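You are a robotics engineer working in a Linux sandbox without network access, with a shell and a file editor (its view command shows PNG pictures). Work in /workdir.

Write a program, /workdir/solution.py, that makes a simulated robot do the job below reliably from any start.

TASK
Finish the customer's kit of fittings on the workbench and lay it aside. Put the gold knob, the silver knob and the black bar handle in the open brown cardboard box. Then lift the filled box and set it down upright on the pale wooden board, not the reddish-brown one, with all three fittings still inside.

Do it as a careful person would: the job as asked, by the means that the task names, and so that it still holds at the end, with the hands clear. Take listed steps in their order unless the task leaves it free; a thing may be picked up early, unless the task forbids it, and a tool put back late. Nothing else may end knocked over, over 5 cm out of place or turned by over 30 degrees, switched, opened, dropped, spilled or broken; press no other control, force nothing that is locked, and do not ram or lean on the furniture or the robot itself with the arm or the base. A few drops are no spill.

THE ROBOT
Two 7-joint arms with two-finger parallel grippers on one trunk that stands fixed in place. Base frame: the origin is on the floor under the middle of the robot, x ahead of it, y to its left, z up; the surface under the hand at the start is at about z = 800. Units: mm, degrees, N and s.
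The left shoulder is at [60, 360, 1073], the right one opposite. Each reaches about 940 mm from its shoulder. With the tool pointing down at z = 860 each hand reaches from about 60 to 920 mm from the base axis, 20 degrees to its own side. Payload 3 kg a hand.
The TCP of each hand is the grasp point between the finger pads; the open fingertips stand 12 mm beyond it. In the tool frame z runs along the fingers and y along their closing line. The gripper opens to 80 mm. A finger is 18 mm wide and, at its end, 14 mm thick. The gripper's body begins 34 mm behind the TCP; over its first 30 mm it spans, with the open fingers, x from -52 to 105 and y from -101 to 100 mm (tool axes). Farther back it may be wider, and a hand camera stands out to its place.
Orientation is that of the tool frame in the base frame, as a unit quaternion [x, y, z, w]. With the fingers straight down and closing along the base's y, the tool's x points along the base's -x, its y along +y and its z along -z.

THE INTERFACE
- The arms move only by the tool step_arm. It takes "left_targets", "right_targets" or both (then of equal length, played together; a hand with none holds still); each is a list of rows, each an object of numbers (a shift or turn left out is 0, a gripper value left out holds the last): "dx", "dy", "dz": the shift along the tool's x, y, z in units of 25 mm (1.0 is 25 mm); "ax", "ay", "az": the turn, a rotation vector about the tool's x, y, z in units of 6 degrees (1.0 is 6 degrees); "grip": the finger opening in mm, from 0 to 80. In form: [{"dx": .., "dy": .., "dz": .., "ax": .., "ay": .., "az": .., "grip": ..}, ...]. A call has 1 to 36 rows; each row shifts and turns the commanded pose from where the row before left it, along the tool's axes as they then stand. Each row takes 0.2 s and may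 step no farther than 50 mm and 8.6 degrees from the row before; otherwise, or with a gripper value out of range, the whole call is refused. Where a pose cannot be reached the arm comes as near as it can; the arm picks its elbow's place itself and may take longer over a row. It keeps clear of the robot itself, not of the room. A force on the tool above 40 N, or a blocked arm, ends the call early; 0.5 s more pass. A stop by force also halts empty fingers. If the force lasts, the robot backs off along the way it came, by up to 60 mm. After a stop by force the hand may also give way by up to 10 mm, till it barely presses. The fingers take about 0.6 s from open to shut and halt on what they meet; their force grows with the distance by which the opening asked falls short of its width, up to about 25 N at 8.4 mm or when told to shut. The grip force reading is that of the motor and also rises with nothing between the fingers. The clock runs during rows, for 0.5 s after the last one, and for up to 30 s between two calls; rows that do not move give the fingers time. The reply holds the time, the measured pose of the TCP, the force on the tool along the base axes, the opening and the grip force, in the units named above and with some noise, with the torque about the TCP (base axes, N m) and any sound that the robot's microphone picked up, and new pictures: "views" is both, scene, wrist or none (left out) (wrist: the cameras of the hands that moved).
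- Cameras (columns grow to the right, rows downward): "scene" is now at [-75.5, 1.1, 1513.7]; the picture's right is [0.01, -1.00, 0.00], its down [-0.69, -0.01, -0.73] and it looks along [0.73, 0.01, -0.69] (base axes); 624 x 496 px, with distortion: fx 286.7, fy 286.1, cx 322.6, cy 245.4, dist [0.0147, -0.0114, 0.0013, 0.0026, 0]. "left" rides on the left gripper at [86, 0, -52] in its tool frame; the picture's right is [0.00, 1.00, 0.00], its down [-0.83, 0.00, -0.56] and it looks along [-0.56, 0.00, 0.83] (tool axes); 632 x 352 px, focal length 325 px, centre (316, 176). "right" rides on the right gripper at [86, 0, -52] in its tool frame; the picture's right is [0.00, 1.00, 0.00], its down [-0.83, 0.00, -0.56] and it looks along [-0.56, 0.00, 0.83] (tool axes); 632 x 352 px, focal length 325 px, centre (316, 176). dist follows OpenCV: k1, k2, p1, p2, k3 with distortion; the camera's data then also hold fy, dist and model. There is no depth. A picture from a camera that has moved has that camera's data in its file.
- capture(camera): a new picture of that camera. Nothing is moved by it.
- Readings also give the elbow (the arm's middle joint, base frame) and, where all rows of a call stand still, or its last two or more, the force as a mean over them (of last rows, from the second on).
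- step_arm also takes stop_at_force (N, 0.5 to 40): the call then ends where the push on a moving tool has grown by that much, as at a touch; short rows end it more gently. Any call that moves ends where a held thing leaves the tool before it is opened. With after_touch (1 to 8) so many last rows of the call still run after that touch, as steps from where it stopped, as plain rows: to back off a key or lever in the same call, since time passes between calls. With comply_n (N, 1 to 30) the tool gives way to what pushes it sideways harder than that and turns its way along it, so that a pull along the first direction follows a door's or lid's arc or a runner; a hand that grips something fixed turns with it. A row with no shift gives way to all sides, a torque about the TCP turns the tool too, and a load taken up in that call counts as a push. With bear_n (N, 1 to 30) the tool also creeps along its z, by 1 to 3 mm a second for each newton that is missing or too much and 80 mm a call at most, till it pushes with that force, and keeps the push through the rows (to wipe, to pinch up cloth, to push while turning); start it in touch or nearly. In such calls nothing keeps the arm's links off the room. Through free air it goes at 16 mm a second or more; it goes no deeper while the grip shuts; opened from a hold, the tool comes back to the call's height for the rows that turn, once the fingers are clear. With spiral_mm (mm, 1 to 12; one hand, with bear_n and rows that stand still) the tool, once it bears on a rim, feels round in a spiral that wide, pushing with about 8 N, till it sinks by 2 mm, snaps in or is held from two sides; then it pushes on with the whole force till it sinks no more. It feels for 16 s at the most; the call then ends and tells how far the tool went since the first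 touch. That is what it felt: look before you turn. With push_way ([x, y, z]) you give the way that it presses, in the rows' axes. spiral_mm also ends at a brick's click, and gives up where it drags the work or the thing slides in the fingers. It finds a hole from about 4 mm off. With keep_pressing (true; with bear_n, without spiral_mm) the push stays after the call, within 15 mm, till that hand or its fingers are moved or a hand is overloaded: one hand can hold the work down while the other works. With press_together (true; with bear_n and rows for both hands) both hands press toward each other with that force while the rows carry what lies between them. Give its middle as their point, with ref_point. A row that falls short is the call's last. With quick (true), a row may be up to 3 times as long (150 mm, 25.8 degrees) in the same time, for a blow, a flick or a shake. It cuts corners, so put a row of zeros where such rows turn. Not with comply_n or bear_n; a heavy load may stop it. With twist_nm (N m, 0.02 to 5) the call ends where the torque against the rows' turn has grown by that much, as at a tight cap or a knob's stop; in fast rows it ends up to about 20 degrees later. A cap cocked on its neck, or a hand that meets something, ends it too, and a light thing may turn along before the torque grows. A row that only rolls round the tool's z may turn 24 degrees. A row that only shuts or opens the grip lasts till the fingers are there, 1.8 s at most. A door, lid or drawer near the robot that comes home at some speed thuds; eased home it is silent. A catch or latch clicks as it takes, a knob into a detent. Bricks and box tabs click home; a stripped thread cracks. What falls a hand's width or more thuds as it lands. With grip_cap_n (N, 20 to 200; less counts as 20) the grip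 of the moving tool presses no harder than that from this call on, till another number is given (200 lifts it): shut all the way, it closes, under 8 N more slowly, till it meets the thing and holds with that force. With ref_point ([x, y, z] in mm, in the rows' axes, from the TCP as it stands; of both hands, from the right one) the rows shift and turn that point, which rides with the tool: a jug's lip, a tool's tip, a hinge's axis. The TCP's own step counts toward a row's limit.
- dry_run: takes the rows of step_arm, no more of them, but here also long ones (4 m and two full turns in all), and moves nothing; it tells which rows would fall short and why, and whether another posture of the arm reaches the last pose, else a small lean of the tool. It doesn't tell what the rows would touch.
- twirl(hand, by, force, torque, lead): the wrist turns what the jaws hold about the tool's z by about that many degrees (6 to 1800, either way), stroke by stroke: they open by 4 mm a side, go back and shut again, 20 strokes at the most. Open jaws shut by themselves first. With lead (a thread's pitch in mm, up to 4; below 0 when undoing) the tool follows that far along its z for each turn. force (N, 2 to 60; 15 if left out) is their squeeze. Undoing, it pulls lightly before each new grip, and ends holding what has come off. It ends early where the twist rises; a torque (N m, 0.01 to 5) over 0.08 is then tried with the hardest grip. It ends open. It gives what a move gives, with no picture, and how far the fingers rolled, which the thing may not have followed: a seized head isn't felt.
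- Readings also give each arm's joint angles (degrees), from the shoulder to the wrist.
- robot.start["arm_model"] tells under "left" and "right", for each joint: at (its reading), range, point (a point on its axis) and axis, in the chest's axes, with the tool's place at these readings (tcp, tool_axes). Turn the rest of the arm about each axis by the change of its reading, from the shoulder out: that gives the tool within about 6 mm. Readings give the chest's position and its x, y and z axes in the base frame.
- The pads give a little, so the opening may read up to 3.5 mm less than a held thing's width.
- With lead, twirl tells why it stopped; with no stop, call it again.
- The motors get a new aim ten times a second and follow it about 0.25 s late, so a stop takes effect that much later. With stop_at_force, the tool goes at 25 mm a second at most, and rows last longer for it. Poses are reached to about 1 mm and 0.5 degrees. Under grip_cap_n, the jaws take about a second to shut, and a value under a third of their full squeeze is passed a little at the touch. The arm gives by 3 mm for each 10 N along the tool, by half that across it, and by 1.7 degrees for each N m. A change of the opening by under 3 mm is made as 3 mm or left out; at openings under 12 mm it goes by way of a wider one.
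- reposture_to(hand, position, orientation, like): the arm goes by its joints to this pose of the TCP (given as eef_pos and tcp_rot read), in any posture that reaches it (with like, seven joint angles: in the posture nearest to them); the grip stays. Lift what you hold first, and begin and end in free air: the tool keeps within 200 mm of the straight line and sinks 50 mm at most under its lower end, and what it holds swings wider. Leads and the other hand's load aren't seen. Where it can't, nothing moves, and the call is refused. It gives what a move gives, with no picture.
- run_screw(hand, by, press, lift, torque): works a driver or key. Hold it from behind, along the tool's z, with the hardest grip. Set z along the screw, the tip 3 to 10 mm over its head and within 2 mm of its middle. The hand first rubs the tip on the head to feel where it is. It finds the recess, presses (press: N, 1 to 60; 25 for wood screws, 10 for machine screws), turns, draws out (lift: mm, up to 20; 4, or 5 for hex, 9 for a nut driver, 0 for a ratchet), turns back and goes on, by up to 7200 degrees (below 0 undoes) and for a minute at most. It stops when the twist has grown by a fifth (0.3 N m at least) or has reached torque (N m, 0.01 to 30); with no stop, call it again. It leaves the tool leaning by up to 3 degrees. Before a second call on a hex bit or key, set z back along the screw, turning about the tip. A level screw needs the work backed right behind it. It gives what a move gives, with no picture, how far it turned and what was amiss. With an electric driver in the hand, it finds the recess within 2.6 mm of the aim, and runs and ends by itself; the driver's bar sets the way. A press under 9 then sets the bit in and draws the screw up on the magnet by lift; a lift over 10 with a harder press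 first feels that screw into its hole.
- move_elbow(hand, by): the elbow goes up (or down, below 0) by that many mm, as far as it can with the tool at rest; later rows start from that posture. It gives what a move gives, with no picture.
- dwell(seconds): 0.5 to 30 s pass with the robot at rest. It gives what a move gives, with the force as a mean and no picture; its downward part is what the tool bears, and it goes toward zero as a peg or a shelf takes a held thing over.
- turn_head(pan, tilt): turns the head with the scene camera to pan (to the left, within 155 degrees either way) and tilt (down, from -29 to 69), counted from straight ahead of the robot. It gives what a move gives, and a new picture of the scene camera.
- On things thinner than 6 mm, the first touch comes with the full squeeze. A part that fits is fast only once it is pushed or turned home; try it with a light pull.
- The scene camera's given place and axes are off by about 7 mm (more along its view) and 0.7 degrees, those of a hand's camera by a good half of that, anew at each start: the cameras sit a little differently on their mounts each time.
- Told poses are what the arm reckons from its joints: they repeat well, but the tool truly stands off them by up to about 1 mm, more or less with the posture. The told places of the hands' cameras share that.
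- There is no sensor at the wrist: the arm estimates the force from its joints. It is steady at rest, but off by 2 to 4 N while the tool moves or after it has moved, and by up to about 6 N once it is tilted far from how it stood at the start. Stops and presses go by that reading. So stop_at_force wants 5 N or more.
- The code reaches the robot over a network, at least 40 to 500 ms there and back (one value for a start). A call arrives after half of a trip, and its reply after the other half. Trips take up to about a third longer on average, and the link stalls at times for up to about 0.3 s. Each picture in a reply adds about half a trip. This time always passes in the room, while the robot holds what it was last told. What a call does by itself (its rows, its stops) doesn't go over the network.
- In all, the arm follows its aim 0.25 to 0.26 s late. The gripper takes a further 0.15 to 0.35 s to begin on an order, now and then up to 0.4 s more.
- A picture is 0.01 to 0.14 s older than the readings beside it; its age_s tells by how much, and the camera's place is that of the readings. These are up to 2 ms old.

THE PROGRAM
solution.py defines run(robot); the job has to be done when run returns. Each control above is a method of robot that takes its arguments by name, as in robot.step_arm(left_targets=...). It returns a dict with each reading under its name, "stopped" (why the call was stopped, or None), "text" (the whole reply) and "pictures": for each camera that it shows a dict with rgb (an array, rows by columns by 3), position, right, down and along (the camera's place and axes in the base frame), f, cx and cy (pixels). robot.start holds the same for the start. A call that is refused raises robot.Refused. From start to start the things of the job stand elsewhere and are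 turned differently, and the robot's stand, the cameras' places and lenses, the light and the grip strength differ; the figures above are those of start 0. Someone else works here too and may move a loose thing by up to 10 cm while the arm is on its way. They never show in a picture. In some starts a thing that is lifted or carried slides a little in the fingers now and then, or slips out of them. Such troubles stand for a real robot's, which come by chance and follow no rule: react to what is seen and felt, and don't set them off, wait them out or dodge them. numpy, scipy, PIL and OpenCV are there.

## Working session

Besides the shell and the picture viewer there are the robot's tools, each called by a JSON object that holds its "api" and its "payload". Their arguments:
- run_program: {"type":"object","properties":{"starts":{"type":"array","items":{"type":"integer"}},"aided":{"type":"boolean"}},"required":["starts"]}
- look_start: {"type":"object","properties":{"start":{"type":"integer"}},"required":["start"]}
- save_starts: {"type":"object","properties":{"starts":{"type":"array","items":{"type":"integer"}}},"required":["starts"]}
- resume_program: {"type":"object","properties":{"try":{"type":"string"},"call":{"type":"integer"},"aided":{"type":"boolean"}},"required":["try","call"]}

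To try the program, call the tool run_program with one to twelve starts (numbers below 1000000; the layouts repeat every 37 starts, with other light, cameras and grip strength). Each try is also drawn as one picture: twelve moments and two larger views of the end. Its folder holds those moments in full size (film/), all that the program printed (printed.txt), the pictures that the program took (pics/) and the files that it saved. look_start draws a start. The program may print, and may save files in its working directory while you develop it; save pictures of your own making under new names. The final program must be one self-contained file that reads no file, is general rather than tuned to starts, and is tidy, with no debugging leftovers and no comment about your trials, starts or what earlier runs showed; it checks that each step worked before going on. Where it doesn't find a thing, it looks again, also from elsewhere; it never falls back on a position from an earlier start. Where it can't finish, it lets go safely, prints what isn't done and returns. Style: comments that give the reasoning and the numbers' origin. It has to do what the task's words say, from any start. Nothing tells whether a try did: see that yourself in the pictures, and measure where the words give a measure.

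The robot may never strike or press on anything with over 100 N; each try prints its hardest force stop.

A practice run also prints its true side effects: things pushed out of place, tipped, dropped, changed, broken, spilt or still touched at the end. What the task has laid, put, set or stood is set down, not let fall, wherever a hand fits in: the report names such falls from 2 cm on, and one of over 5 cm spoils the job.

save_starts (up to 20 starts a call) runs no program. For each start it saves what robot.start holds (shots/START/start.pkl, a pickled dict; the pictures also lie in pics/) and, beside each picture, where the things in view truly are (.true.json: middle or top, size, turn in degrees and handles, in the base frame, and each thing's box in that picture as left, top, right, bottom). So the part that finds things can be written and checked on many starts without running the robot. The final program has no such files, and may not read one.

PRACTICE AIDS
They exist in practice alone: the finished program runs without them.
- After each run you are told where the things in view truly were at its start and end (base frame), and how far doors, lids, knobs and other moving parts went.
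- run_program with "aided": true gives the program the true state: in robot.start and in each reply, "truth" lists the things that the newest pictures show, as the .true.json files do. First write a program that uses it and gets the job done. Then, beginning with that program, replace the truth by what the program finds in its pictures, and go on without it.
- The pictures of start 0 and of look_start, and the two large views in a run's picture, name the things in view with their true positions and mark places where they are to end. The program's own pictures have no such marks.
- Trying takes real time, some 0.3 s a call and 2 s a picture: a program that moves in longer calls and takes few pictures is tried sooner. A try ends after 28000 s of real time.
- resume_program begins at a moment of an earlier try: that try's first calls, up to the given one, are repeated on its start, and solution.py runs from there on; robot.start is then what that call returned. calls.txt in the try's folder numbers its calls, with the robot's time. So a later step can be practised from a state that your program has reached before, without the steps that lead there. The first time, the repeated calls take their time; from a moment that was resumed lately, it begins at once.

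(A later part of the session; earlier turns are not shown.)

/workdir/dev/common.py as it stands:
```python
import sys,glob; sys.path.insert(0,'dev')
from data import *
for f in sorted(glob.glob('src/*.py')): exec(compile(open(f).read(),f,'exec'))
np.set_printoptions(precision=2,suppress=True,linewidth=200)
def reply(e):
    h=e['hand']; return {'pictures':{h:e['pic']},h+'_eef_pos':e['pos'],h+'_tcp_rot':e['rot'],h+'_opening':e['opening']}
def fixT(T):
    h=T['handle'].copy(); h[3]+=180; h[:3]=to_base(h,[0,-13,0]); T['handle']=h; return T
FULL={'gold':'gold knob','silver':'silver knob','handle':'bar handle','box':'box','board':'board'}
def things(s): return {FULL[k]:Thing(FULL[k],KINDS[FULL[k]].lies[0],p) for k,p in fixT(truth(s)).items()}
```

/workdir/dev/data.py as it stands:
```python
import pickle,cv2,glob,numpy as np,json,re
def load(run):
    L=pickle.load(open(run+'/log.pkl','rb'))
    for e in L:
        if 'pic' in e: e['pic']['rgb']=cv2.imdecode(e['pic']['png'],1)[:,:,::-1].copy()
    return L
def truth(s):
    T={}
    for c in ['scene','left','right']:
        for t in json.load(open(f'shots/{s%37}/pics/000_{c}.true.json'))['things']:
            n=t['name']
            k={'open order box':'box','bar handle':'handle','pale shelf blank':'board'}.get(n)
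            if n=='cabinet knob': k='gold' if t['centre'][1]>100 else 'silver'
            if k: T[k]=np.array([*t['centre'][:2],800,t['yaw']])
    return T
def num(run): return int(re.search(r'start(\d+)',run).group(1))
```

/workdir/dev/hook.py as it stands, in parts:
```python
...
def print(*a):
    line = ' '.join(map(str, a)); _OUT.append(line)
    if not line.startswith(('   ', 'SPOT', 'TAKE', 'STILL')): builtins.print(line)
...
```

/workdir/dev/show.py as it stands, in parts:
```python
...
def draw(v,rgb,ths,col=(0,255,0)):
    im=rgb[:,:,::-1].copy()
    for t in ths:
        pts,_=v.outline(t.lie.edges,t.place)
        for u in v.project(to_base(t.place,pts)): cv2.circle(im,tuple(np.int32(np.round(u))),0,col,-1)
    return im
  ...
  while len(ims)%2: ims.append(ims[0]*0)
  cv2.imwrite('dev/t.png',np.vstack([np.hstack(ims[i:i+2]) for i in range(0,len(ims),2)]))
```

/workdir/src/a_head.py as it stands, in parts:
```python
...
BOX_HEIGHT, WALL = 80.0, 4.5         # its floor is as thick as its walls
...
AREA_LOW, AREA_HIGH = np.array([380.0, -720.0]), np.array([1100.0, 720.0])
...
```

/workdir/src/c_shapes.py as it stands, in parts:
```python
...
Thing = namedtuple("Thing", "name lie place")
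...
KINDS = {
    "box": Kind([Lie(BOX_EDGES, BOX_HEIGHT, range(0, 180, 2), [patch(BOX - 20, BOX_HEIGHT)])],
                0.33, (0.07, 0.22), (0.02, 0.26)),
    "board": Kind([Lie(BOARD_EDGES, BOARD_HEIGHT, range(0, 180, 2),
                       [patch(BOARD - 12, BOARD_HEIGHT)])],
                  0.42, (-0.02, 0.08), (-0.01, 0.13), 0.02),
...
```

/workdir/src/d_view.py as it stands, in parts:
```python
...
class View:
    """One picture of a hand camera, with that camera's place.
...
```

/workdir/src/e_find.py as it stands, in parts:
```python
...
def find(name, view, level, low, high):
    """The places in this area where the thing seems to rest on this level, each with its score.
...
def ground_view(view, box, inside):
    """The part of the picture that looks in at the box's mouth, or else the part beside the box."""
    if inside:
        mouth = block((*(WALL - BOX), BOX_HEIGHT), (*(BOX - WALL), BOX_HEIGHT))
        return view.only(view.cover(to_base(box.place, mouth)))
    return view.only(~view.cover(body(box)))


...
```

```bash
cd /workdir && cat > dev/lost.py <<'E'
import sys,glob,re
for d in sorted(sum((glob.glob(f'runs/{a}_*') for a in sys.argv[1:]),[])):
    L=open(d+'/trace.txt').read().split('\n'); out=[]; cur=None
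    for l in L:
        if l.startswith('TAKE'):
            m=re.match(r'TAKE (\w\w).* (l|r)\w+ \[.* (-?\d+)\. *\]',l); cur=dict(n=m[1]+m[3],o=[],t0=None,end=''); out.append(cur); continue
        r=re.match(r'   #\d+ t(\d+) \w n(\d+) \[(.*?), (\S+), (\S+)\] op (\S+) F \[.*, (\S+)\] T .*?\] (.*)',l)
        if not r or cur is None or cur['end']: continue
        o=float(r[6]); z=float(r[5])-800
        W={'go':32,'si':32,'ba':11,'bo':6}[cur['n'][:2]]
        if o<W and not cur['o'] and z>70: continue
        if o<W: cur['o'].append(o); cur['t0']=cur['t0'] or int(r[1])
        if 'left the tool' in l: cur['end']=f"X z{z:.0f} +{int(r[1])-cur['t0']}s"
        elif o>=W and cur['o']: cur['end']='ok'
        if 'as much' in l and cur['o']: cur['touch']=z
    f=lambda c:f"{c['n']}:{c['o'][0] if c['o'] else ''}"+(f">{c['o'][-1]}" if c['o'] and c['o'][0]-c['o'][-1]>.5 else '')+(' '+c['end'] if c['end']!='ok' else f" t{c.get('touch',0):.0f}")
    if any('X' in c['end'] or (c['o'] and c['o'][0]-c['o'][-1]>.5) for c in out): print(d[5:],' | '.join(map(f,out)))
E
python3 dev/lost.py 017 018 019; python3 - <<'E'
import sys; sys.path.insert(0,'dev')
from common import *
for run in ('019_start30','019_start31'):
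    L=load('runs/'+run)
    print(run,[(i,t['centre'],t['yaw'],t['tilt'],t['foot_top_z']) for i,e in enumerate(L) for t in e['truth'] if 'knob' in t['name'] and t['tilt']>5][:5])
E
grep -n "SPOT gold" runs/019_start30/trace.txt | head -8; grep -n "SPOT bar" runs/019_start32/trace.txt
```

```text
017_start14 go20:29.6>28.6 t20 | si20:29.2>15.3 X z84 +4s | si20:28.9>26.9 t23 | ba10:9.5 t20 | bo0:4.1 t63
017_start22 bo0:4.0 t51 | go0:29.1 t16 | si0:30.0>25.2 X z130 +6s | si0:29.1 t16 | ba20:9.5>8.9 t26 | bo0:4.0>0.0 X z109 +6s | bo0:4.0 t64
017_start26 go20:29.9 t19 | si20:29.7>28.7 t20 | ba10:9.5 t20 | bo0:4.0 t64
017_start9 bo0:4.1>0.0 X z93 +7s | go0:29.2 t16 | si0:29.6>23.3 X z101 +5s | si0:29.2>16.3 X z88 +4s | si0:29.2 t16 | ba20:9.4>8.8 t27 | bo0:4.1 t63
018_start12 go0:29.3>28.4 t20 | si0:30.4 t16 | ba10:9.6 t18 | bo0:4.1>0.0 X z110 +3s | bo0:4.1>0.0 X z109 +5s | bo0:4.1 t63
018_start14 go20:27.9 t18 | si20:29.2>25.2 t27 | ba10:9.5 t17 | bo0:3.7 t63
018_start6 go0:30.4 t16 | si0:29.2>18.2 X z74 +6s | si0:30.4 t16 | ba20:9.4 t18 | bo0:3.9 t64
018_start8 go0:29.2 t16 | si20:29.0>27.2 X z27 +1s | si-10:30.5>28.2 t21 | ba20:9.5 t18 | bo10:4.0 t67
019_start24 go0:29.9>10.0 X z130 +7s | go20:29.5>28.6 t20 | si0:29.8>24.2 t26 | ba20:9.5 t19 | bo0:4.0 t63
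019_start25 go0:30.2>24.2 t27 | si0:29.2>26.4 t22 | ba-10:9.4 t18 | bo0:4.0 t64
019_start30 go0:29.4>12.2 X z127 +5s | si0:29.1 t19 | ba10:9.3 t18
019_start31 go0:27.1 t0 | go0:30.0 t17 | si0:30.4>21.4 X z131 +8s | ba20:9.4 t23
019_start32 go0:29.2>26.9 X z24 +2s | go0:28.1 t18 | si0:29.0>27.5 X z24 +2s | si0:29.2 t17 | bo0:4.0 t50 | ba10:9.2 t22 | bo0:4.0 t63
019_start33 go0:30.4>10.5 X z130 +10s | si0:29.0 t19 | ba10:9.4 t19 | bo0:3.8>0.0 X z110 +3s | bo0:3.8 t62
019_start34 go0:30.2 t16 | si0:29.2>23.2 X z106 +5s | si0:30.1 t17 | ba-10:9.4 t18 | bo0:4.0 t62
019_start30 [(7, [492.0, 299.0, 812.0], 73.0, 104, [794.0, 829.0]), (8, [492.0, 299.0, 812.0], 73.0, 104, [794.0, 829.0]), (9, [492.0, 299.0, 812.0], 73.0, 104, [794.0, 829.0]), (10, [492.0, 299.0, 812.0], 73.0, 104, [794.0, 829.0]), (11, [492.0, 299.0, 812.0], 73.0, 104, [794.0, 829.0])]
019_start31 [(16, [701.0, 16.0, 816.0], 55.0, 104, [798.0, 833.0]), (17, [701.0, 16.0, 816.0], 55.0, 104, [798.0, 833.0]), (18, [701.0, 16.0, 816.0], 55.0, 104, [798.0, 833.0]), (19, [701.0, 16.0, 816.0], 55.0, 104, [798.0, 833.0]), (20, [701.0, 16.0, 816.0], 55.0, 104, [798.0, 833.0])]
13:SPOT gold knob [510. 304. 800.   0.] lie0 sc 0.53 err 2.0 z [800.0, 826.0] tilt 0
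22:SPOT gold knob [511.  302.2 800.    0. ] lie0 sc 0.58 err 1.0 z [800.0, 826.0] tilt 0
29:SPOT gold knob [510.9 302.1 800.    0. ] lie0 sc 0.48 err 0.9 z [800.0, 826.0] tilt 0
45:SPOT gold knob [485.2 301.1 800.   73.4] lie2 sc 0.46 err 7.1 z [794.0, 829.0] tilt 104
59:SPOT gold knob [484.7 301.5 800.   72.5] lie2 sc 0.49 err 7.7 z [794.0, 829.0] tilt 104
73:SPOT gold knob [484.8 301.4 800.   73.5] lie2 sc 0.50 err 7.6 z [794.0, 829.0] tilt 104
87:SPOT gold knob [484.8 301.4 800.   72.5] lie2 sc 0.49 err 7.6 z [794.0, 829.0] tilt 104
101:SPOT gold knob [484.7 301.2 800.   72.5] lie2 sc 0.49 err 7.6 z [794.0, 829.0] tilt 104
15:SPOT bar handle [ 525.4 -521.5  800.    90.6] lie0 sc 0.53 err 776.4 z [800.0, 812.0] tilt 0
127:SPOT bar handle [ 517.9 -568.7  800.    90.9] lie0 sc 0.33 err 824.1 z [800.0, 812.0] tilt 0
130:SPOT bar handle none
133:SPOT bar handle none
136:SPOT bar handle [ 528.4 -580.   800.    93. ] lie0 sc 0.32 err 833.0 z [800.0, 812.0] tilt 0
139:SPOT bar handle [ 520.7 -623.1  800.    90.3] lie0 sc 0.34 err 876.2 z [800.0, 812.0] tilt 0
142:SPOT bar handle none
145:SPOT bar handle none
148:SPOT bar handle [558.   27.5 800.  270.5] lie0 sc 0.38 err 243.8 z [800.0, 812.0] tilt 0
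151:SPOT bar handle [559.2  35.2 800.  270.3] lie0 sc 0.49 err 236.8 z [800.0, 812.0] tilt 0
182:SPOT bar handle none
185:SPOT bar handle [696.8 220.4 800.  300.9] lie0 sc 0.51 err 3.1 z [800.0, 812.0] tilt 0
188:SPOT bar handle [696.7 224.5 800.  300.9] lie0 sc 0.61 err 1.5 z [800.0, 812.0] tilt 0
195:SPOT bar handle [695.3 224.8 800.  301.2] lie0 sc 0.55 err 1.7 z [800.0, 812.0] tilt 0
210:SPOT bar handle [725.3 -19.3 804.5 185.1] lie0 sc 0.55 err 1.9 z [804.0, 816.0] tilt 0
246:SPOT bar handle [ 875.4 -313.5  816.5  170.6] lie0 sc 0.52 err 0.4 z [816.0, 828.0] tilt 0
```

```bash
cd /workdir && grep -B1 -E "SPOT bar handle \[( 5|5)" runs/019_start32/trace.txt | grep PIC | cut -c1-14 | tr '\n' ' '; cat > dev/pics.py <<'E'
from show import *
# usage: pics.py run:index[:name] ... : draws what find() sees of that thing
ims=[]
for a in sys.argv[1:]:
    run,i,*name=a.split(':'); e=load('runs/'+run)[int(i)]; v=View(reply(e),e['hand'],e['mount'],e['bench']); F=[]
    K={n:Thing(n,KINDS[n].lies[l],p) for n,(l,p) in e['known'].items()}
    if name:
        n=FULL[name[0]]
        F=find(n,ground_view(v,K['box'],False) if 'box' in K else v,800,AREA_LOW,AREA_HIGH)
        if 'box' in K: F+=find(n,ground_view(v,K['box'],True),K['box'].place[2]+WALL,AREA_LOW,AREA_HIGH)
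        print(a,[(round(float(s),2),[k for k,l in enumerate(KINDS[n].lies) if l is t.lie][0],t.place.round().tolist()) for s,t in sorted(F,key=lambda x:-x[0])[:3]])
    ims.append(draw(v,e['pic']['rgb'],[t for s,t in sorted(F,key=lambda x:-x[0])[:2]],(0,0,255)))
while len(ims)%2: ims.append(ims[0]*0)
cv2.imwrite('dev/t.png',np.vstack([np.hstack(ims[i:i+2]) for i in range(0,len(ims),2)]))
E
echo; python3 - <<'E'
import sys; sys.path.insert(0,'dev')
from common import *
for run in sorted(glob.glob('runs/01[3789]_*')):
    L=pickle.load(open(run+'/log.pkl','rb')); out=[]
    for n in ('open order box','pale shelf blank'):
        P=[(i,np.array([*t['centre'],t['yaw']])) for i,e in enumerate(L) for t in e['truth'] if t['name']==n]
        for (i,a),(j,b) in zip(P,P[1:]):
            if np.linalg.norm((a-b)[:2])>5 and b[2]<845: out.append((n[:4],j,int(L[j]['time']),(b-a).tolist()))
    if out: print(run[5:],out)
E
```

```text
   #21 t281 r     #24 t295 r     #25 t301 r     #28 t318 r     #29 t326 r  
013_start10 [('open', 53, 552, [-132.0, 108.0, 0.0, 0.0])]
013_start11 [('open', 9, 96, [-159.0, 162.0, 0.0, 0.0])]
013_start13 [('open', 17, 175, [-13.0, 30.0, 0.0, 359.0])]
013_start16 [('open', 32, 301, [48.0, -62.0, 0.0, 16.0])]
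017_start10 [('open', 19, 223, [-132.0, 108.0, 0.0, 0.0])]
017_start22 [('open', 9, 99, [-19.0, -40.0, 0.0, 0.0]), ('open', 31, 345, [3.0, -40.0, 0.0, 353.0])]
017_start3 [('open', 9, 90, [-9.0, -39.0, 0.0, 0.0])]
017_start9 [('open', 9, 84, [9.0, -19.0, 0.0, 0.0])]
018_start12 [('open', 22, 256, [0.0, 6.0, 0.0, 0.0]), ('open', 25, 294, [7.0, -54.0, 0.0, 358.0])]
019_start32 [('open', 33, 409, [20.0, -81.0, 0.0, 75.0])]
```

```bash
cd /workdir && ls && ls dev runs | head -100 && wc -l src/* && cat src/a_head.py src/b_geom.py src/c_shapes.py
```

```text
dev
keep
pics
runs
shots
solution.py
src
start0
dev:
build.sh
cal.pkl
cal.py
cal2.py
cal3.py
clut.py
col.py
col2.py
common.py
data.py
det.pkl
det.py
det2.py
e1.py
e2.py
e3.py
e4.py
e5.py
e6.py
e7.py
ed.py
fing.py
hook.py
lib0.py
list.py
lost.py
m0.png
m1.png
m2.png
m3.png
m4.png
m5.png
m6.png
meas.py
miss.py
mont.py
mount.pkl
pics.py
plan0.py
plan1.py
plan2.py
shift.py
show.py
slips.py
sum.py
t.png
t2.png
tile.py

runs:
003_start0
004_start0
005_start7
006_start7
007_start37
007_start38
007_start39
007_start40
007_start46
007_start47
007_start48
007_start50
007_start53
007_start58
007_start59
007_start71
008_start0
008_start11
008_start5
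009_start11
009_start7
010_start11
011_start48
011_start85
012_start11
013_start10
013_start11
013_start13
013_start16
014_start10
015_start10
016_start10
017_start10
017_start14
017_start19
017_start21
017_start22
017_start26
017_start3
017_start9
018_start1
018_start12
018_start14
018_start15
018_start17
018_start18
018_start2
018_start4
018_start6
   56 src/a_head.py
  116 src/b_geom.py
  121 src/c_shapes.py
  129 src/d_view.py
  110 src/e_find.py
  240 src/f_plan.py
  115 src/g_arm.py
  379 src/h_job.py
 1266 total
"""Pack two knobs and a bar handle into the open box, then set the box on the pale board.

The things are found by fitting their edge models to the pictures of the hand cameras. Each
grasp is chosen among many so that the wide gripper clears the box both where it takes a thing
and where it sets it down. Every step is checked, by look and by feel, and is done again if
it failed. Units: mm, degrees, N. A tool pose is (x, y, z, yaw, pitch) in the base frame.
"""
from collections import namedtuple
from copy import copy
from itertools import islice, product

import cv2
import numpy as np
from scipy import ndimage
from scipy.spatial import cKDTree
from scipy.spatial.transform import Rotation

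# ---------------------------------------------------------------------------- sizes

BENCH = 800.0                        # height of the bench top, as the task gives it
BOX = np.array([140.0, 100.0])       # half the outer length and width of the box
BOX_HEIGHT, WALL = 80.0, 4.5         # its floor is as thick as its walls
BOARD = np.array([125.0, 65.0])      # half the length and width of the pale board
BOARD_HEIGHT = 12.0
KNOB_HEAD, KNOB_FOOT, KNOB_HEIGHT = 15.5, 9.0, 26.0   # radii of its two ends, and its length
BAR = np.array([80.0, 5.0, 6.0])     # half sizes of the handle's bar
POST_AT, POST_HALF, POST_END = 64.0, 4.5, 31.0        # posts: along the bar, half width, reach

SHOULDER = {"left": np.array([60.0, 360.0, 1073.0]), "right": np.array([60.0, -360.0, 1073.0])}
# From the arm model: shoulder to wrist at full stretch, the wrist's offset from the tool's
# axis, and the TCP's distance from that offset.
STRETCH, WRIST_OFFSET, WRIST_TO_TCP = 719.0, 88.0, 207.0
# The last joint turns 164 degrees either way from a tool yaw of -45 (left) or 45 (right),
# counted from the bearing of the hand as seen from its shoulder.
YAW_MIDDLE, YAW_RANGE = {"left": -45.0, "right": 45.0}, 145.0
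TOOL_DOWN = np.diag([-1.0, 1.0, -1.0])
CAMERA_MOUNT = np.array([86.0, 0.0, -52.0])           # in the tool frame, as told
CAMERA_SIGHT = np.array([-0.56, 0.0, 0.83])
# Where things of the job can stand: the part of the bench that the hands reach.
AREA_LOW, AREA_HIGH = np.array([380.0, -720.0]), np.array([1100.0, 720.0])

# The TCP travels this high: 36 mm are left between the rim and a thing that hangs 14 mm under it.
TRAVEL = BENCH + BOX_HEIGHT + 50
# The box clears the tools on the bench (31 mm at most) even if it slides in the fingers, and yet
# is carried so low that it would fall less than 5 cm onto the board.
BOX_LIFT = 58.0
FITTINGS = ("gold knob", "silver knob", "bar handle")
TRIES = 10                           # for each fitting, and for the box


class Snag(Exception):
    """A step didn't go as planned."""


class Missing(Snag):
    """A search of the whole bench didn't turn a thing up."""


# ---------------------------------------------------------------------------- geometry

def wrap(angle, period=360.0):
    return (angle + period / 2) % period - period / 2


def about_z(yaw):
    c, s = np.cos(np.radians(yaw)), np.sin(np.radians(yaw))
    return np.array([[c, -s, 0.0], [s, c, 0.0], [0.0, 0.0, 1.0]])


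def tool_axes(yaw, pitch):
    """Fingers down, turned about the vertical, then pitched about their closing line.

    A positive pitch raises the side that carries the camera."""
    c, s = np.cos(np.radians(pitch)), np.sin(np.radians(pitch))
    return about_z(yaw) @ TOOL_DOWN @ np.array([[c, 0.0, s], [0.0, 1.0, 0.0], [-s, 0.0, c]])


def to_base(place, points):
    """Points of a thing whose foot stands at place = (x, y, z, yaw), in the base frame."""
    return np.asarray(points, float) @ about_z(place[3]).T + place[:3]


def to_own(place, points):
    return (np.asarray(points, float) - place[:3]) @ about_z(place[3])


def outside(points, half):
    """Distance of points from a centred rectangle, below 0 inside it."""
    over = np.abs(points[..., :2]) - half
    return np.linalg.norm(np.maximum(over, 0), axis=-1) + np.minimum(over.max(axis=-1), 0)


def block(low, high, spacing=8.0):
    """Points all over the faces of a block."""
    axes = [np.linspace(a, b, int(np.ceil((b - a) / spacing)) + 1) for a, b in zip(low, high)]
    points = np.array(list(product(*axes)))
    return points[(np.isclose(points, low) | np.isclose(points, high)).any(axis=1)]


def ring(radius, z, count=24):
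    angle = np.linspace(0, 2 * np.pi, count, endpoint=False)
    return np.c_[radius * np.cos(angle), radius * np.sin(angle), np.full(count, z)]


def patch(half, z, middle=(0, 0)):
    """Points all over a level rectangle."""
    steps = product(np.linspace(-1, 1, 9), np.linspace(-1, 1, 5))
    return np.array([(middle[0] + i * half[0], middle[1] + j * half[1], z) for i, j in steps])


def thinned(points, cell=5.0):
    """The points as seen from above, one for each cell."""
    return points[np.unique(np.round(points[:, :2] / cell), axis=0, return_index=True)[1]]


def finger_points(opening):
    """Both fingers in the tool frame: 14 mm thick at their ends, 26 mm at their roots."""
    gap = opening / 2
    one = np.vstack([block((-9, gap, -12), (9, gap + 14, 12)),
                     block((-11, gap, -34), (11, gap + 26, -18))])
    return np.vstack([one, one * [1, -1, 1]])


# The rest of the hand in the tool frame, within the spans that the task gives: the flat body,
# the counterweight-like block behind it, the camera before it, and the wrist.
HAND_POINTS = np.vstack([block((-22, -101, -60), (22, 101, -34)),
                         block((-28, -103, -100), (28, 103, -60), 14),
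                         block((-52, -17, -92), (-30, 17, -44)),
                         block((76, -14, -90), (112, 14, -49)),
                         block((-46, -46, -150), (46, 46, -100), 20)])


def spare_reach(hand, tcp, yaw, pitch):
    """How far the arm is from full stretch with the TCP at these points."""
    along = tool_axes(yaw, pitch)[:, 2]
    span = tcp - WRIST_TO_TCP * along - SHOULDER[hand]
    axial = span @ along
    radial = np.sqrt(np.maximum((span ** 2).sum(axis=-1) - axial ** 2, 0))
    return STRETCH - np.hypot(axial, radial - WRIST_OFFSET)


def wrist_turn(hand, tcp, yaw):
    """How far this yaw takes the last joint from its middle."""
    span = np.asarray(tcp)[..., :2] - SHOULDER[hand][:2]
    return wrap(yaw - np.degrees(np.arctan2(span[..., 1], span[..., 0])) - YAW_MIDDLE[hand])


def way(hand, start, end):
    """The change from one pose to another, with the yaw turned the way that the wrist allows."""
    change = np.subtract(end, start)
    bearings = [np.degrees(np.arctan2(*(pose[:2] - SHOULDER[hand][:2])[::-1]))
                for pose in (start, end)]
    change[3] = (wrist_turn(hand, end[:3], end[3]) - wrist_turn(hand, start[:3], start[3])
                 + bearings[1] - bearings[0])
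    return change


def at_height(pose, z):
    return np.array([*pose[:2], z, *pose[3:]])


def strain(hand, tcp, yaw, pitch):
    """A cost that rises near the arm's limits and is infinite beyond them."""
    spare, turn = spare_reach(hand, tcp, yaw, pitch), np.abs(wrist_turn(hand, tcp, yaw))
    cost = (np.maximum(50 - spare, 0) / 20) ** 2 + (np.maximum(turn - 110, 0) / 20) ** 2
    return np.where((spare < 8) | (turn > YAW_RANGE), np.inf, cost)


def tightness(clearance, least, ample):
    """A cost that rises as a clearance shrinks from ample to least, and is infinite below."""
    cost = 4 * (np.maximum(ample - clearance, 0) / (ample - least)) ** 2
    return np.where(clearance < least, np.inf, cost)


# ---------------------------------------------------------------------------- edge models

# Points along a solid's convex edges, with the edge's direction, the outward normals of the
# two faces that meet there, and the length of edge that each point stands for.
Edges = namedtuple("Edges", "point tangent normal_a normal_b length")


def loft(rings, spacing):
    """The edges of the solid that joins these counter-clockwise rings, from its foot up."""
    rings = np.array(rings, float)
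    rings = np.concatenate([rings[:1] * 0 + rings[0].mean(axis=0), rings,
                            rings[-1:] * 0 + rings[-1].mean(axis=0)])
    ahead = np.roll(rings, -1, axis=1)
    normal = np.cross(ahead[1:] - rings[:-1], rings[1:] - ahead[:-1])
    normal /= np.linalg.norm(normal, axis=-1, keepdims=True)
    middle = (rings[:-1] + rings[1:] + ahead[:-1] + ahead[1:]) / 4
    rows = []
    for i, k in product(range(1, len(rings) - 1), range(rings.shape[1])):
        sides = [(ahead[i, k], (i - 1, k))]
        if i < len(rings) - 2:
            sides.append((rings[i + 1, k], (i, k - 1)))
        for end, other in sides:
            start, span = rings[i, k], end - rings[i, k]
            if (middle[other] - start) @ normal[i, k] > 0:
                continue
            length = np.linalg.norm(span)
            count = int(np.ceil(length / spacing))
            rows += [(start + span * (j + 0.5) / count, span / length, normal[i, k],
                      normal[other], length / count) for j in range(count)]
    return Edges(*map(np.array, zip(*rows)))


def rectangle(half, z, middle=(0, 0)):
    return [(middle[0] + i * half[0], middle[1] + j * half[1], z)
            for i, j in ((1, 1), (-1, 1), (-1, -1), (1, -1))]


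def tipped(edges, about_x, middle):
    """The solid tipped about its x axis, resting on z = 0 with this point over the origin."""
    turn = Rotation.from_euler("x", about_x, degrees=True).as_matrix()
    point = (edges.point - middle) @ turn.T
    point[:, 2] -= point[:, 2].min()
    return Edges(point, *(v @ turn.T for v in edges[1:4]), edges.length)


BOX_EDGES = loft([rectangle(BOX, 0), rectangle(BOX, BOX_HEIGHT), rectangle(BOX - WALL, BOX_HEIGHT),
                  rectangle(BOX - WALL, WALL)], 6)
BOARD_EDGES = loft([rectangle(BOARD, 0), rectangle(BOARD, BOARD_HEIGHT)], 5)
# The handle's origin lies under the middle of its bar, and its posts point along y.
POST = np.array([POST_HALF, (POST_END - BAR[1]) / 2])
POST_MIDDLES = [(side * POST_AT, BAR[1] + POST[1]) for side in (-1, 1)]
HANDLE_EDGES = Edges(*map(np.concatenate, zip(
    loft([rectangle(BAR, 0), rectangle(BAR, 2 * BAR[2])], 4),
    *(loft([rectangle(POST, BAR[2] - POST_HALF, m), rectangle(POST, BAR[2] + POST_HALF, m)], 2)
      for m in POST_MIDDLES))))
# A knob stands on its head; above that come its shoulder, its stem and its flared foot.
KNOB_EDGES = loft([ring(r, z) for r, z in ((13, 0), (KNOB_HEAD, 3), (KNOB_HEAD, 6), (6, 11),
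                                           (6, 22), (KNOB_FOOT, KNOB_HEIGHT))], 2)

# One way that a thing can lie: its edges, the height of its outline from above, the yaws to
# try, patches of its surface that show its colour, the places where it can be held, and patches
# of ground beside it that have to be yellower than it is.
Lie = namedtuple("Lie", "edges height yaws patches holds ground", defaults=((), ()))
# A hold: where in the thing's frame, the tool's yaw there, the thing's width, and a cost.
Hold = namedtuple("Hold", "x y z yaw width cost")
Thing = namedtuple("Thing", "name lie place")

# A knob is held across its head, wherever that is.
KNOB_LIES = [
    Lie(KNOB_EDGES, 6, [0], [np.vstack([ring(12, 7), ring(5, KNOB_HEIGHT, 12)])],
        [Hold(0, 0, 0, yaw, 2 * KNOB_HEAD, 0) for yaw in range(0, 360, 15)]),
    # After a fall it may stand on its foot, or lie on the rims of its head and foot, which
    # tips it by 14 degrees more than a right angle.
    Lie(tipped(KNOB_EDGES, 180, (0, 0, 0)), 21, [0], [ring(9, KNOB_HEIGHT)],
        [Hold(0, 0, KNOB_HEIGHT - 3, yaw, 2 * KNOB_HEAD, 0) for yaw in range(0, 360, 15)]),
    Lie(tipped(KNOB_EDGES, 104, (0, 0, 4)), 12, range(0, 360, 10),
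        [np.vstack([patch((8, 2), 24), patch((3, 5), 15, (0, -14))])],
        [Hold(0, 0, KNOB_HEAD, yaw, 2 * KNOB_HEAD, 0) for yaw in (90, 270)])]
# The handle is best held across the middle of its bar. Where it lies along a wall of the box,
# the wide gripper fits only at a post.
BAR_HOLDS = [Hold(x, 0, BAR[2], yaw, 2 * BAR[1], (x / 30) ** 2)
             for x in (0, -15, 15, -30, 30, -45, 45) for yaw in (0, 180)]
POST_HOLDS = [Hold(x, y + 2, BAR[2], yaw, 2 * POST_HALF, 4)
              for x, y in POST_MIDDLES for yaw in (90, 270)]
# Wood or card on both sides tells the bar from the bench's edge and from a steel blade.
BESIDE_BAR = [patch((50, 2), 0, (0, y)) for y in (-16, 16)]
HANDLE_LIES = [
    Lie(HANDLE_EDGES, 2 * BAR[2], range(0, 360, 3),
        [patch((35, 2), 2 * BAR[2], (x, 0)) for x in (-38, 38)]
        + [patch((1.5, 9), BAR[2] + POST_HALF, middle) for middle in POST_MIDDLES],
        BAR_HOLDS + POST_HOLDS, BESIDE_BAR),
    # After a fall it may lie on the back of its bar, with the posts up.
    Lie(tipped(HANDLE_EDGES, 90, (0, 0, BAR[2])), 2 * BAR[1], range(0, 180, 3),
        [patch((25, 2), 2 * BAR[1], (x, 0)) for x in (-27, 27)], BAR_HOLDS[:10], BESIDE_BAR)]

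# For each thing: its lies, the least score of its outline, the spans of its redness and
# yellowness (see tones) against the bench, and by how much it may be redder than it is yellow.
# The spans take in light and shade; they tell gold from silver and the handle from its shadow.
# The last figure lies midway between the pale board (-0.02) and the reddish one (0.06).
Kind = namedtuple("Kind", "lies least redness yellowness reddish", defaults=(np.inf,))
KINDS = {
    "box": Kind([Lie(BOX_EDGES, BOX_HEIGHT, range(0, 180, 2), [patch(BOX - 20, BOX_HEIGHT)])],
                0.33, (0.07, 0.22), (0.02, 0.26)),
    "board": Kind([Lie(BOARD_EDGES, BOARD_HEIGHT, range(0, 180, 2),
                       [patch(BOARD - 12, BOARD_HEIGHT)])],
                  0.42, (-0.02, 0.08), (-0.01, 0.13), 0.02),
    "gold knob": Kind(KNOB_LIES, 0.33, (-0.04, 0.17), (-0.04, 0.6)),
    "silver knob": Kind(KNOB_LIES, 0.33, (-0.25, 0.01), (-0.5, -0.04)),
    "bar handle": Kind(HANDLE_LIES, 0.3, (-0.25, 0.01), (-0.5, -0.04))}


def body(thing):
    """Points all along a thing's edges, in the base frame."""
    return to_base(thing.place, thing.lie.edges.point)


def contains(box, thing):
    return (thing.place[2] > box.place[2] + WALL / 2
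            and outside(to_own(box.place, body(thing)), BOX).max() < 0)
```

```bash
cd /workdir && cat src/d_view.py src/e_find.py
```

```text
# ---------------------------------------------------------------------------- pictures

def tones(rgb):
    """Log brightness, redness and yellowness: exposure and colour cast only shift these."""
    r, g, b = np.log(rgb.astype(np.float32) + 12).transpose(2, 0, 1)
    return np.dstack([(r + g + b) / 3, r - g, (r + g) / 2 - b])


def edge_field(image, blur=1.2):
    """Each pixel's edge as a vector of twice its angle, near 1 long on the ridge of a clear edge.

    Colour counts double, since shadows hardly change it. An edge is measured against its
    surroundings, so that one glaring edge can't outvote the rest of an outline."""
    smooth = cv2.GaussianBlur(image * np.float32([1, 2, 2]), (0, 0), blur)
    gx, gy = (cv2.Sobel(smooth, cv2.CV_32F, i, 1 - i, scale=1 / 8) for i in (1, 0))
    field = np.dstack([(gx * gx - gy * gy).sum(axis=2), 2 * (gx * gy).sum(axis=2)])
    strength = np.sqrt(np.linalg.norm(field, axis=2)) + 1e-6
    around = cv2.GaussianBlur(strength, (0, 0), 2.5 * blur)
    return field / (strength * (1.5 * around + 0.02))[..., None]


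def across(directions):
    """What edge_field holds on an edge that runs in these directions."""
    angle = 2 * np.arctan2(directions[..., 0], -directions[..., 1])
    return np.stack([np.cos(angle), np.sin(angle)], axis=-1)


def sample(image, pixels):
    """The image between its pixels; 0 outside it."""
    flat = pixels.reshape(-1, 2).astype(np.float32)
    grid = np.resize(flat, (len(flat) // 1024 + 1, 1024, 2))
    values = cv2.remap(image, grid, None, cv2.INTER_LINEAR).reshape(-1, *image.shape[2:])
    return values[:len(flat)].reshape(*pixels.shape[:-1], *image.shape[2:])


class View:
    """One picture of a hand camera, with that camera's place.

    mount is the camera's place in the tool frame, and bench_tone how it shows the bare bench.
    The mask `free` leaves out the picture's border and the fingers."""

    def __init__(self, reply, hand, mount=CAMERA_MOUNT, bench_tone=0.0):
        picture = reply["pictures"][hand]
        self.axes = np.array([picture["right"], picture["down"], picture["along"]], float)
        self.focal, self.centre = picture["f"], np.array([picture["cx"], picture["cy"]]) - 0.5
        self.tcp = np.array(reply[f"{hand}_eef_pos"], float)
        self.tool = Rotation.from_quat(reply[f"{hand}_tcp_rot"]).as_matrix()
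        self.eye = self.tcp + self.tool @ mount
        self.tones = tones(picture["rgb"])
        self.bench_tone = bench_tone
        self.field = edge_field(self.tones)
        # Grain and soft shadows stay under 0.7; the outlines of things rise over it.
        self.marks = cv2.dilate(np.float32(np.linalg.norm(self.field, axis=2) > 0.7), np.ones((5, 5)))
        self.free = np.zeros(self.tones.shape[:2], np.float32)
        self.free[3:-3, 3:-3] = 1
        for finger in np.split(finger_points(reply[f"{hand}_opening"]), 2):
            self.free[self.cover(self.tcp + finger @ self.tool.T)] = 0

    def project(self, points):
        seen = (points - self.eye) @ self.axes.T
        return self.centre + self.focal * seen[..., :2] / np.maximum(seen[..., 2:], 1)

    def grain(self, point):
        """The mm that a pixel spans at this point."""
        return np.linalg.norm(point[:3] - self.eye) / self.focal

    def cover(self, points):
        """A mask of the pixels that the hull of these points covers, a little enlarged."""
        mask = np.zeros(self.free.shape, np.uint8)
        ahead = points[(points - self.eye) @ self.axes[2] > 10]
        if len(ahead):
            cv2.fillConvexPoly(mask, cv2.convexHull(np.int32(self.project(ahead))), 1)
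        return cv2.dilate(mask, np.ones((7, 7), np.uint8)) > 0

    def only(self, mask):
        """This view with all but these pixels left out."""
        view = copy(self)
        view.free = self.free * mask
        return view

    def shows(self, points):
        return sample(self.free, self.project(points)) > 0.9

    def marked(self, points):
        """Which of these points are shown on the outline of something."""
        return self.shows(points) & (sample(self.marks, self.project(points)) > 0.5)

    def tone(self, points):
        """The median tones, against the bench's, at those of these points that are shown."""
        values = sample(self.tones, self.project(points))[self.shows(points)]
        return np.median(values, axis=0) - self.bench_tone if len(values) else np.full(3, np.nan)

    def outline(self, edges, place):
        """The model's outline as seen from here: its points, and the edges expected at them.

        The second is weighted by length, so that the whole outline would sum to 1."""
        sight = to_own(place, self.eye) - edges.point
        on = (sight * edges.normal_a).sum(axis=1) * (sight * edges.normal_b).sum(axis=1) < 0
        points = to_base(place, edges.point[on])
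        pixels = self.project(points)
        span = self.project(points + edges.tangent[on] @ about_z(place[3]).T) - pixels
        weight = edges.length[on] / edges.length[on].sum() * self.shows(points)
        return edges.point[on][weight > 0], (across(span) * weight[:, None])[weight > 0]


def true_mount(views):
    """Where a hand camera truly sits, from where its pictures show the open fingers.

    The side of each finger that faces the camera (x = 9) has a dark pad that ends at z = 10 and
    borders on bright steel at y = 49.5. The search covers three times the stated error."""
    run = np.linspace(0, 1, 8)
    border = np.c_[np.full(8, 9), np.full(8, 49.5), 9 - 11 * run]
    tip = np.c_[np.full(8, 9), 41 + 7.5 * run, np.full(8, 10)]
    edge, brighter = np.vstack([border, tip]), np.repeat([[0, 0.5, 0], [0, 0, 0.7]], 8, axis=0)
    edge, brighter = (np.vstack([v, v * [1, -1, 1]]) for v in (edge, brighter))
    best = np.zeros(3)
    for step, count in ((0.6, (17, 17, 26)), (0.15, (5, 5, 8))):
        shifts = best + step * np.array(list(product(*(range(-n, n + 1) for n in count))))
        score = np.zeros(len(shifts))
        for view in views:
            light = cv2.GaussianBlur(view.tones[..., 0], (0, 0), 1.2)
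            bright, dark = (sample(light, view.project(
                view.tcp + side @ view.tool.T - (shifts @ view.axes)[:, None]))
                for side in (edge + brighter, edge - brighter))
            score += (np.tanh((bright - dark) / 0.4) * (np.minimum(bright, dark) > 2)).sum(axis=1)
        best = shifts[score.argmax()]
    return CAMERA_MOUNT + best @ views[0].axes @ views[0].tool


# ---------------------------------------------------------------------------- finding things

def plan_view(view, z, low, high, cell):
    """The picture's edges and its mask on the level z, from above; columns run along x."""
    x, y = np.meshgrid(np.arange(low[0], high[0], cell), np.arange(low[1], high[1], cell))
    pixels = view.project(np.dstack([x, y, np.full_like(x, z)]))
    nearest = view.grain(np.array([*view.eye[:2], z]))
    image = cv2.GaussianBlur(view.tones, (0, 0), max(0.4 * cell / nearest, 0.3))
    free = cv2.erode(np.float32(sample(view.free, pixels) > 0.9), np.ones((5, 5), np.uint8))
    return edge_field(sample(image, pixels), 1.0) * free[..., None], free


def guesses(view, lie, level, low, high, cell=2.0):
    """The places in this area where the lie's outline from above matches the picture, best first."""
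    edges = lie.edges
    rim = ((edges.normal_a[:, 2] * edges.normal_b[:, 2] < 1e-6) & (np.abs(edges.tangent[:, 2]) < 0.7)
           & (np.abs(edges.point[:, 2] - lie.height) < 7))
    radius = int(np.linalg.norm(edges.point[rim, :2], axis=1).max() / cell) + 2
    corner = low - radius * cell
    field, free = plan_view(view, level + lie.height, corner, high + radius * cell, cell)
    column, row, width, depth = cv2.boundingRect(np.uint8(free))
    if min(width, depth) == 0:
        return []
    field = np.pad(field[row:row + depth, column:column + width], [(radius,) * 2] * 2 + [(0, 0)])
    scores = []
    for yaw in lie.yaws:
        template = np.zeros((2 * radius + 1, 2 * radius + 1, 2), np.float32)
        at = np.int32(np.round(edges.point[rim] @ about_z(yaw).T / cell)) + radius
        np.add.at(template, (at[:, 1], at[:, 0]),
                  across(edges.tangent[rim] @ about_z(yaw).T) * edges.length[rim, None])
        scores.append(cv2.matchTemplate(field, template, cv2.TM_CCORR))
    best, turn = np.max(scores, axis=0), np.argmax(scores, axis=0)
    peaks = np.argwhere((best == ndimage.maximum_filter(best, 5)) & (best > 0))
    peaks = peaks[np.argsort(-best[tuple(peaks.T)])]
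    places = np.c_[corner + cell * (peaks[:, ::-1] + [column, row]), np.full(len(peaks), level),
                   np.array(lie.yaws)[turn[tuple(peaks.T)]]]
    return places[((low < places[:, :2]) & (places[:, :2] < high)).all(axis=1)][:150]


def fit(view, edges, place, turns=True):
    """Slide and turn the model, in ever finer steps, onto the edges in the picture.

    Gives the place, how well the shown part of the outline matches (0 to about 1), and how
    large that part is (0 to 1)."""
    place = np.array(place, float)
    radius = np.linalg.norm(edges.point[:, :2], axis=1).max()
    shifts = np.array(list(product(range(-3, 4), range(-3, 4), [0])))
    for step in np.array([1.8, 1.0, 0.35]) * view.grain(place):
        yaws = np.degrees(step / radius) * 1.5 * (np.arange(-2, 3) if turns else np.zeros(1))
        points, expected = view.outline(edges, place)
        shown = np.linalg.norm(expected, axis=1).sum()
        if shown == 0:
            return place, 0.0, 0.0
        moved = np.array([to_base(place + [0, 0, 0, yaw], points) for yaw in yaws])
        pixels = view.project(moved[:, None] + step * shifts[:, None])
        score = (sample(view.field, pixels) * expected).sum(axis=(2, 3))
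        i, j = np.unravel_index(score.argmax(), score.shape)
        place += [*(step * shifts[j]), yaws[i]]
    return place, score.max() / shown, shown


def has_colour(view, kind, lie, place):
    """Whether the picture shows some of the thing's patches, and all of those in its colour."""
    shown = np.array([view.tone(to_base(place, points))[1:] for points in lie.patches])
    shown = shown[~np.isnan(shown[:, 0])]
    low, high = np.transpose([kind.redness, kind.yellowness])
    if (len(shown) == 0 or not ((low < shown) & (shown < high)).all()
            or (shown[:, 0] - shown[:, 1]).max() > kind.reddish):
        return False
    return not any(view.tone(to_base(place, points))[2] < shown[:, 1].mean() + 0.05
                   for points in lie.ground)


def find(name, view, level, low, high):
    """The places in this area where the thing seems to rest on this level, each with its score.

    A little of an outline can match by chance, so the score also rises with the part shown."""
    kind, found = KINDS[name], []
    for lie in kind.lies:
        # A guess may be too rough to show the colour, so the first two are fitted in any case.
        likely = (guess for rank, guess in enumerate(guesses(view, lie, level, low, high))
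                  if rank < 2 or has_colour(view, kind, lie, guess))
        for guess in islice(likely, 6):
            place, match, shown = fit(view, lie.edges, guess, len(lie.yaws) > 1)
            # The other lies come of a fall, so they have to match clearly better.
            score = match * shown / (shown + 0.3) * (1.0 if lie is kind.lies[0] else 0.9)
            if score > kind.least and has_colour(view, kind, lie, place):
                found.append((score, Thing(name, lie, place)))
    return found


def ground_view(view, box, inside):
    """The part of the picture that looks in at the box's mouth, or else the part beside the box."""
    if inside:
        mouth = block((*(WALL - BOX), BOX_HEIGHT), (*(BOX - WALL), BOX_HEIGHT))
        return view.only(view.cover(to_base(box.place, mouth)))
    return view.only(~view.cover(body(box)))


def stands_still(view, box):
    """Whether the box's long and short edges, as far as shown, are both where they were."""
    edges = box.lie.edges
    for axis in (0, 1):
        along = np.abs(edges.tangent[:, axis]) > 0.9
        _, match, shown = fit(view, Edges(*(v[along] for v in edges)), box.place)
        if shown > 0.12 and match < 0.35:
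            return False
    return True
```

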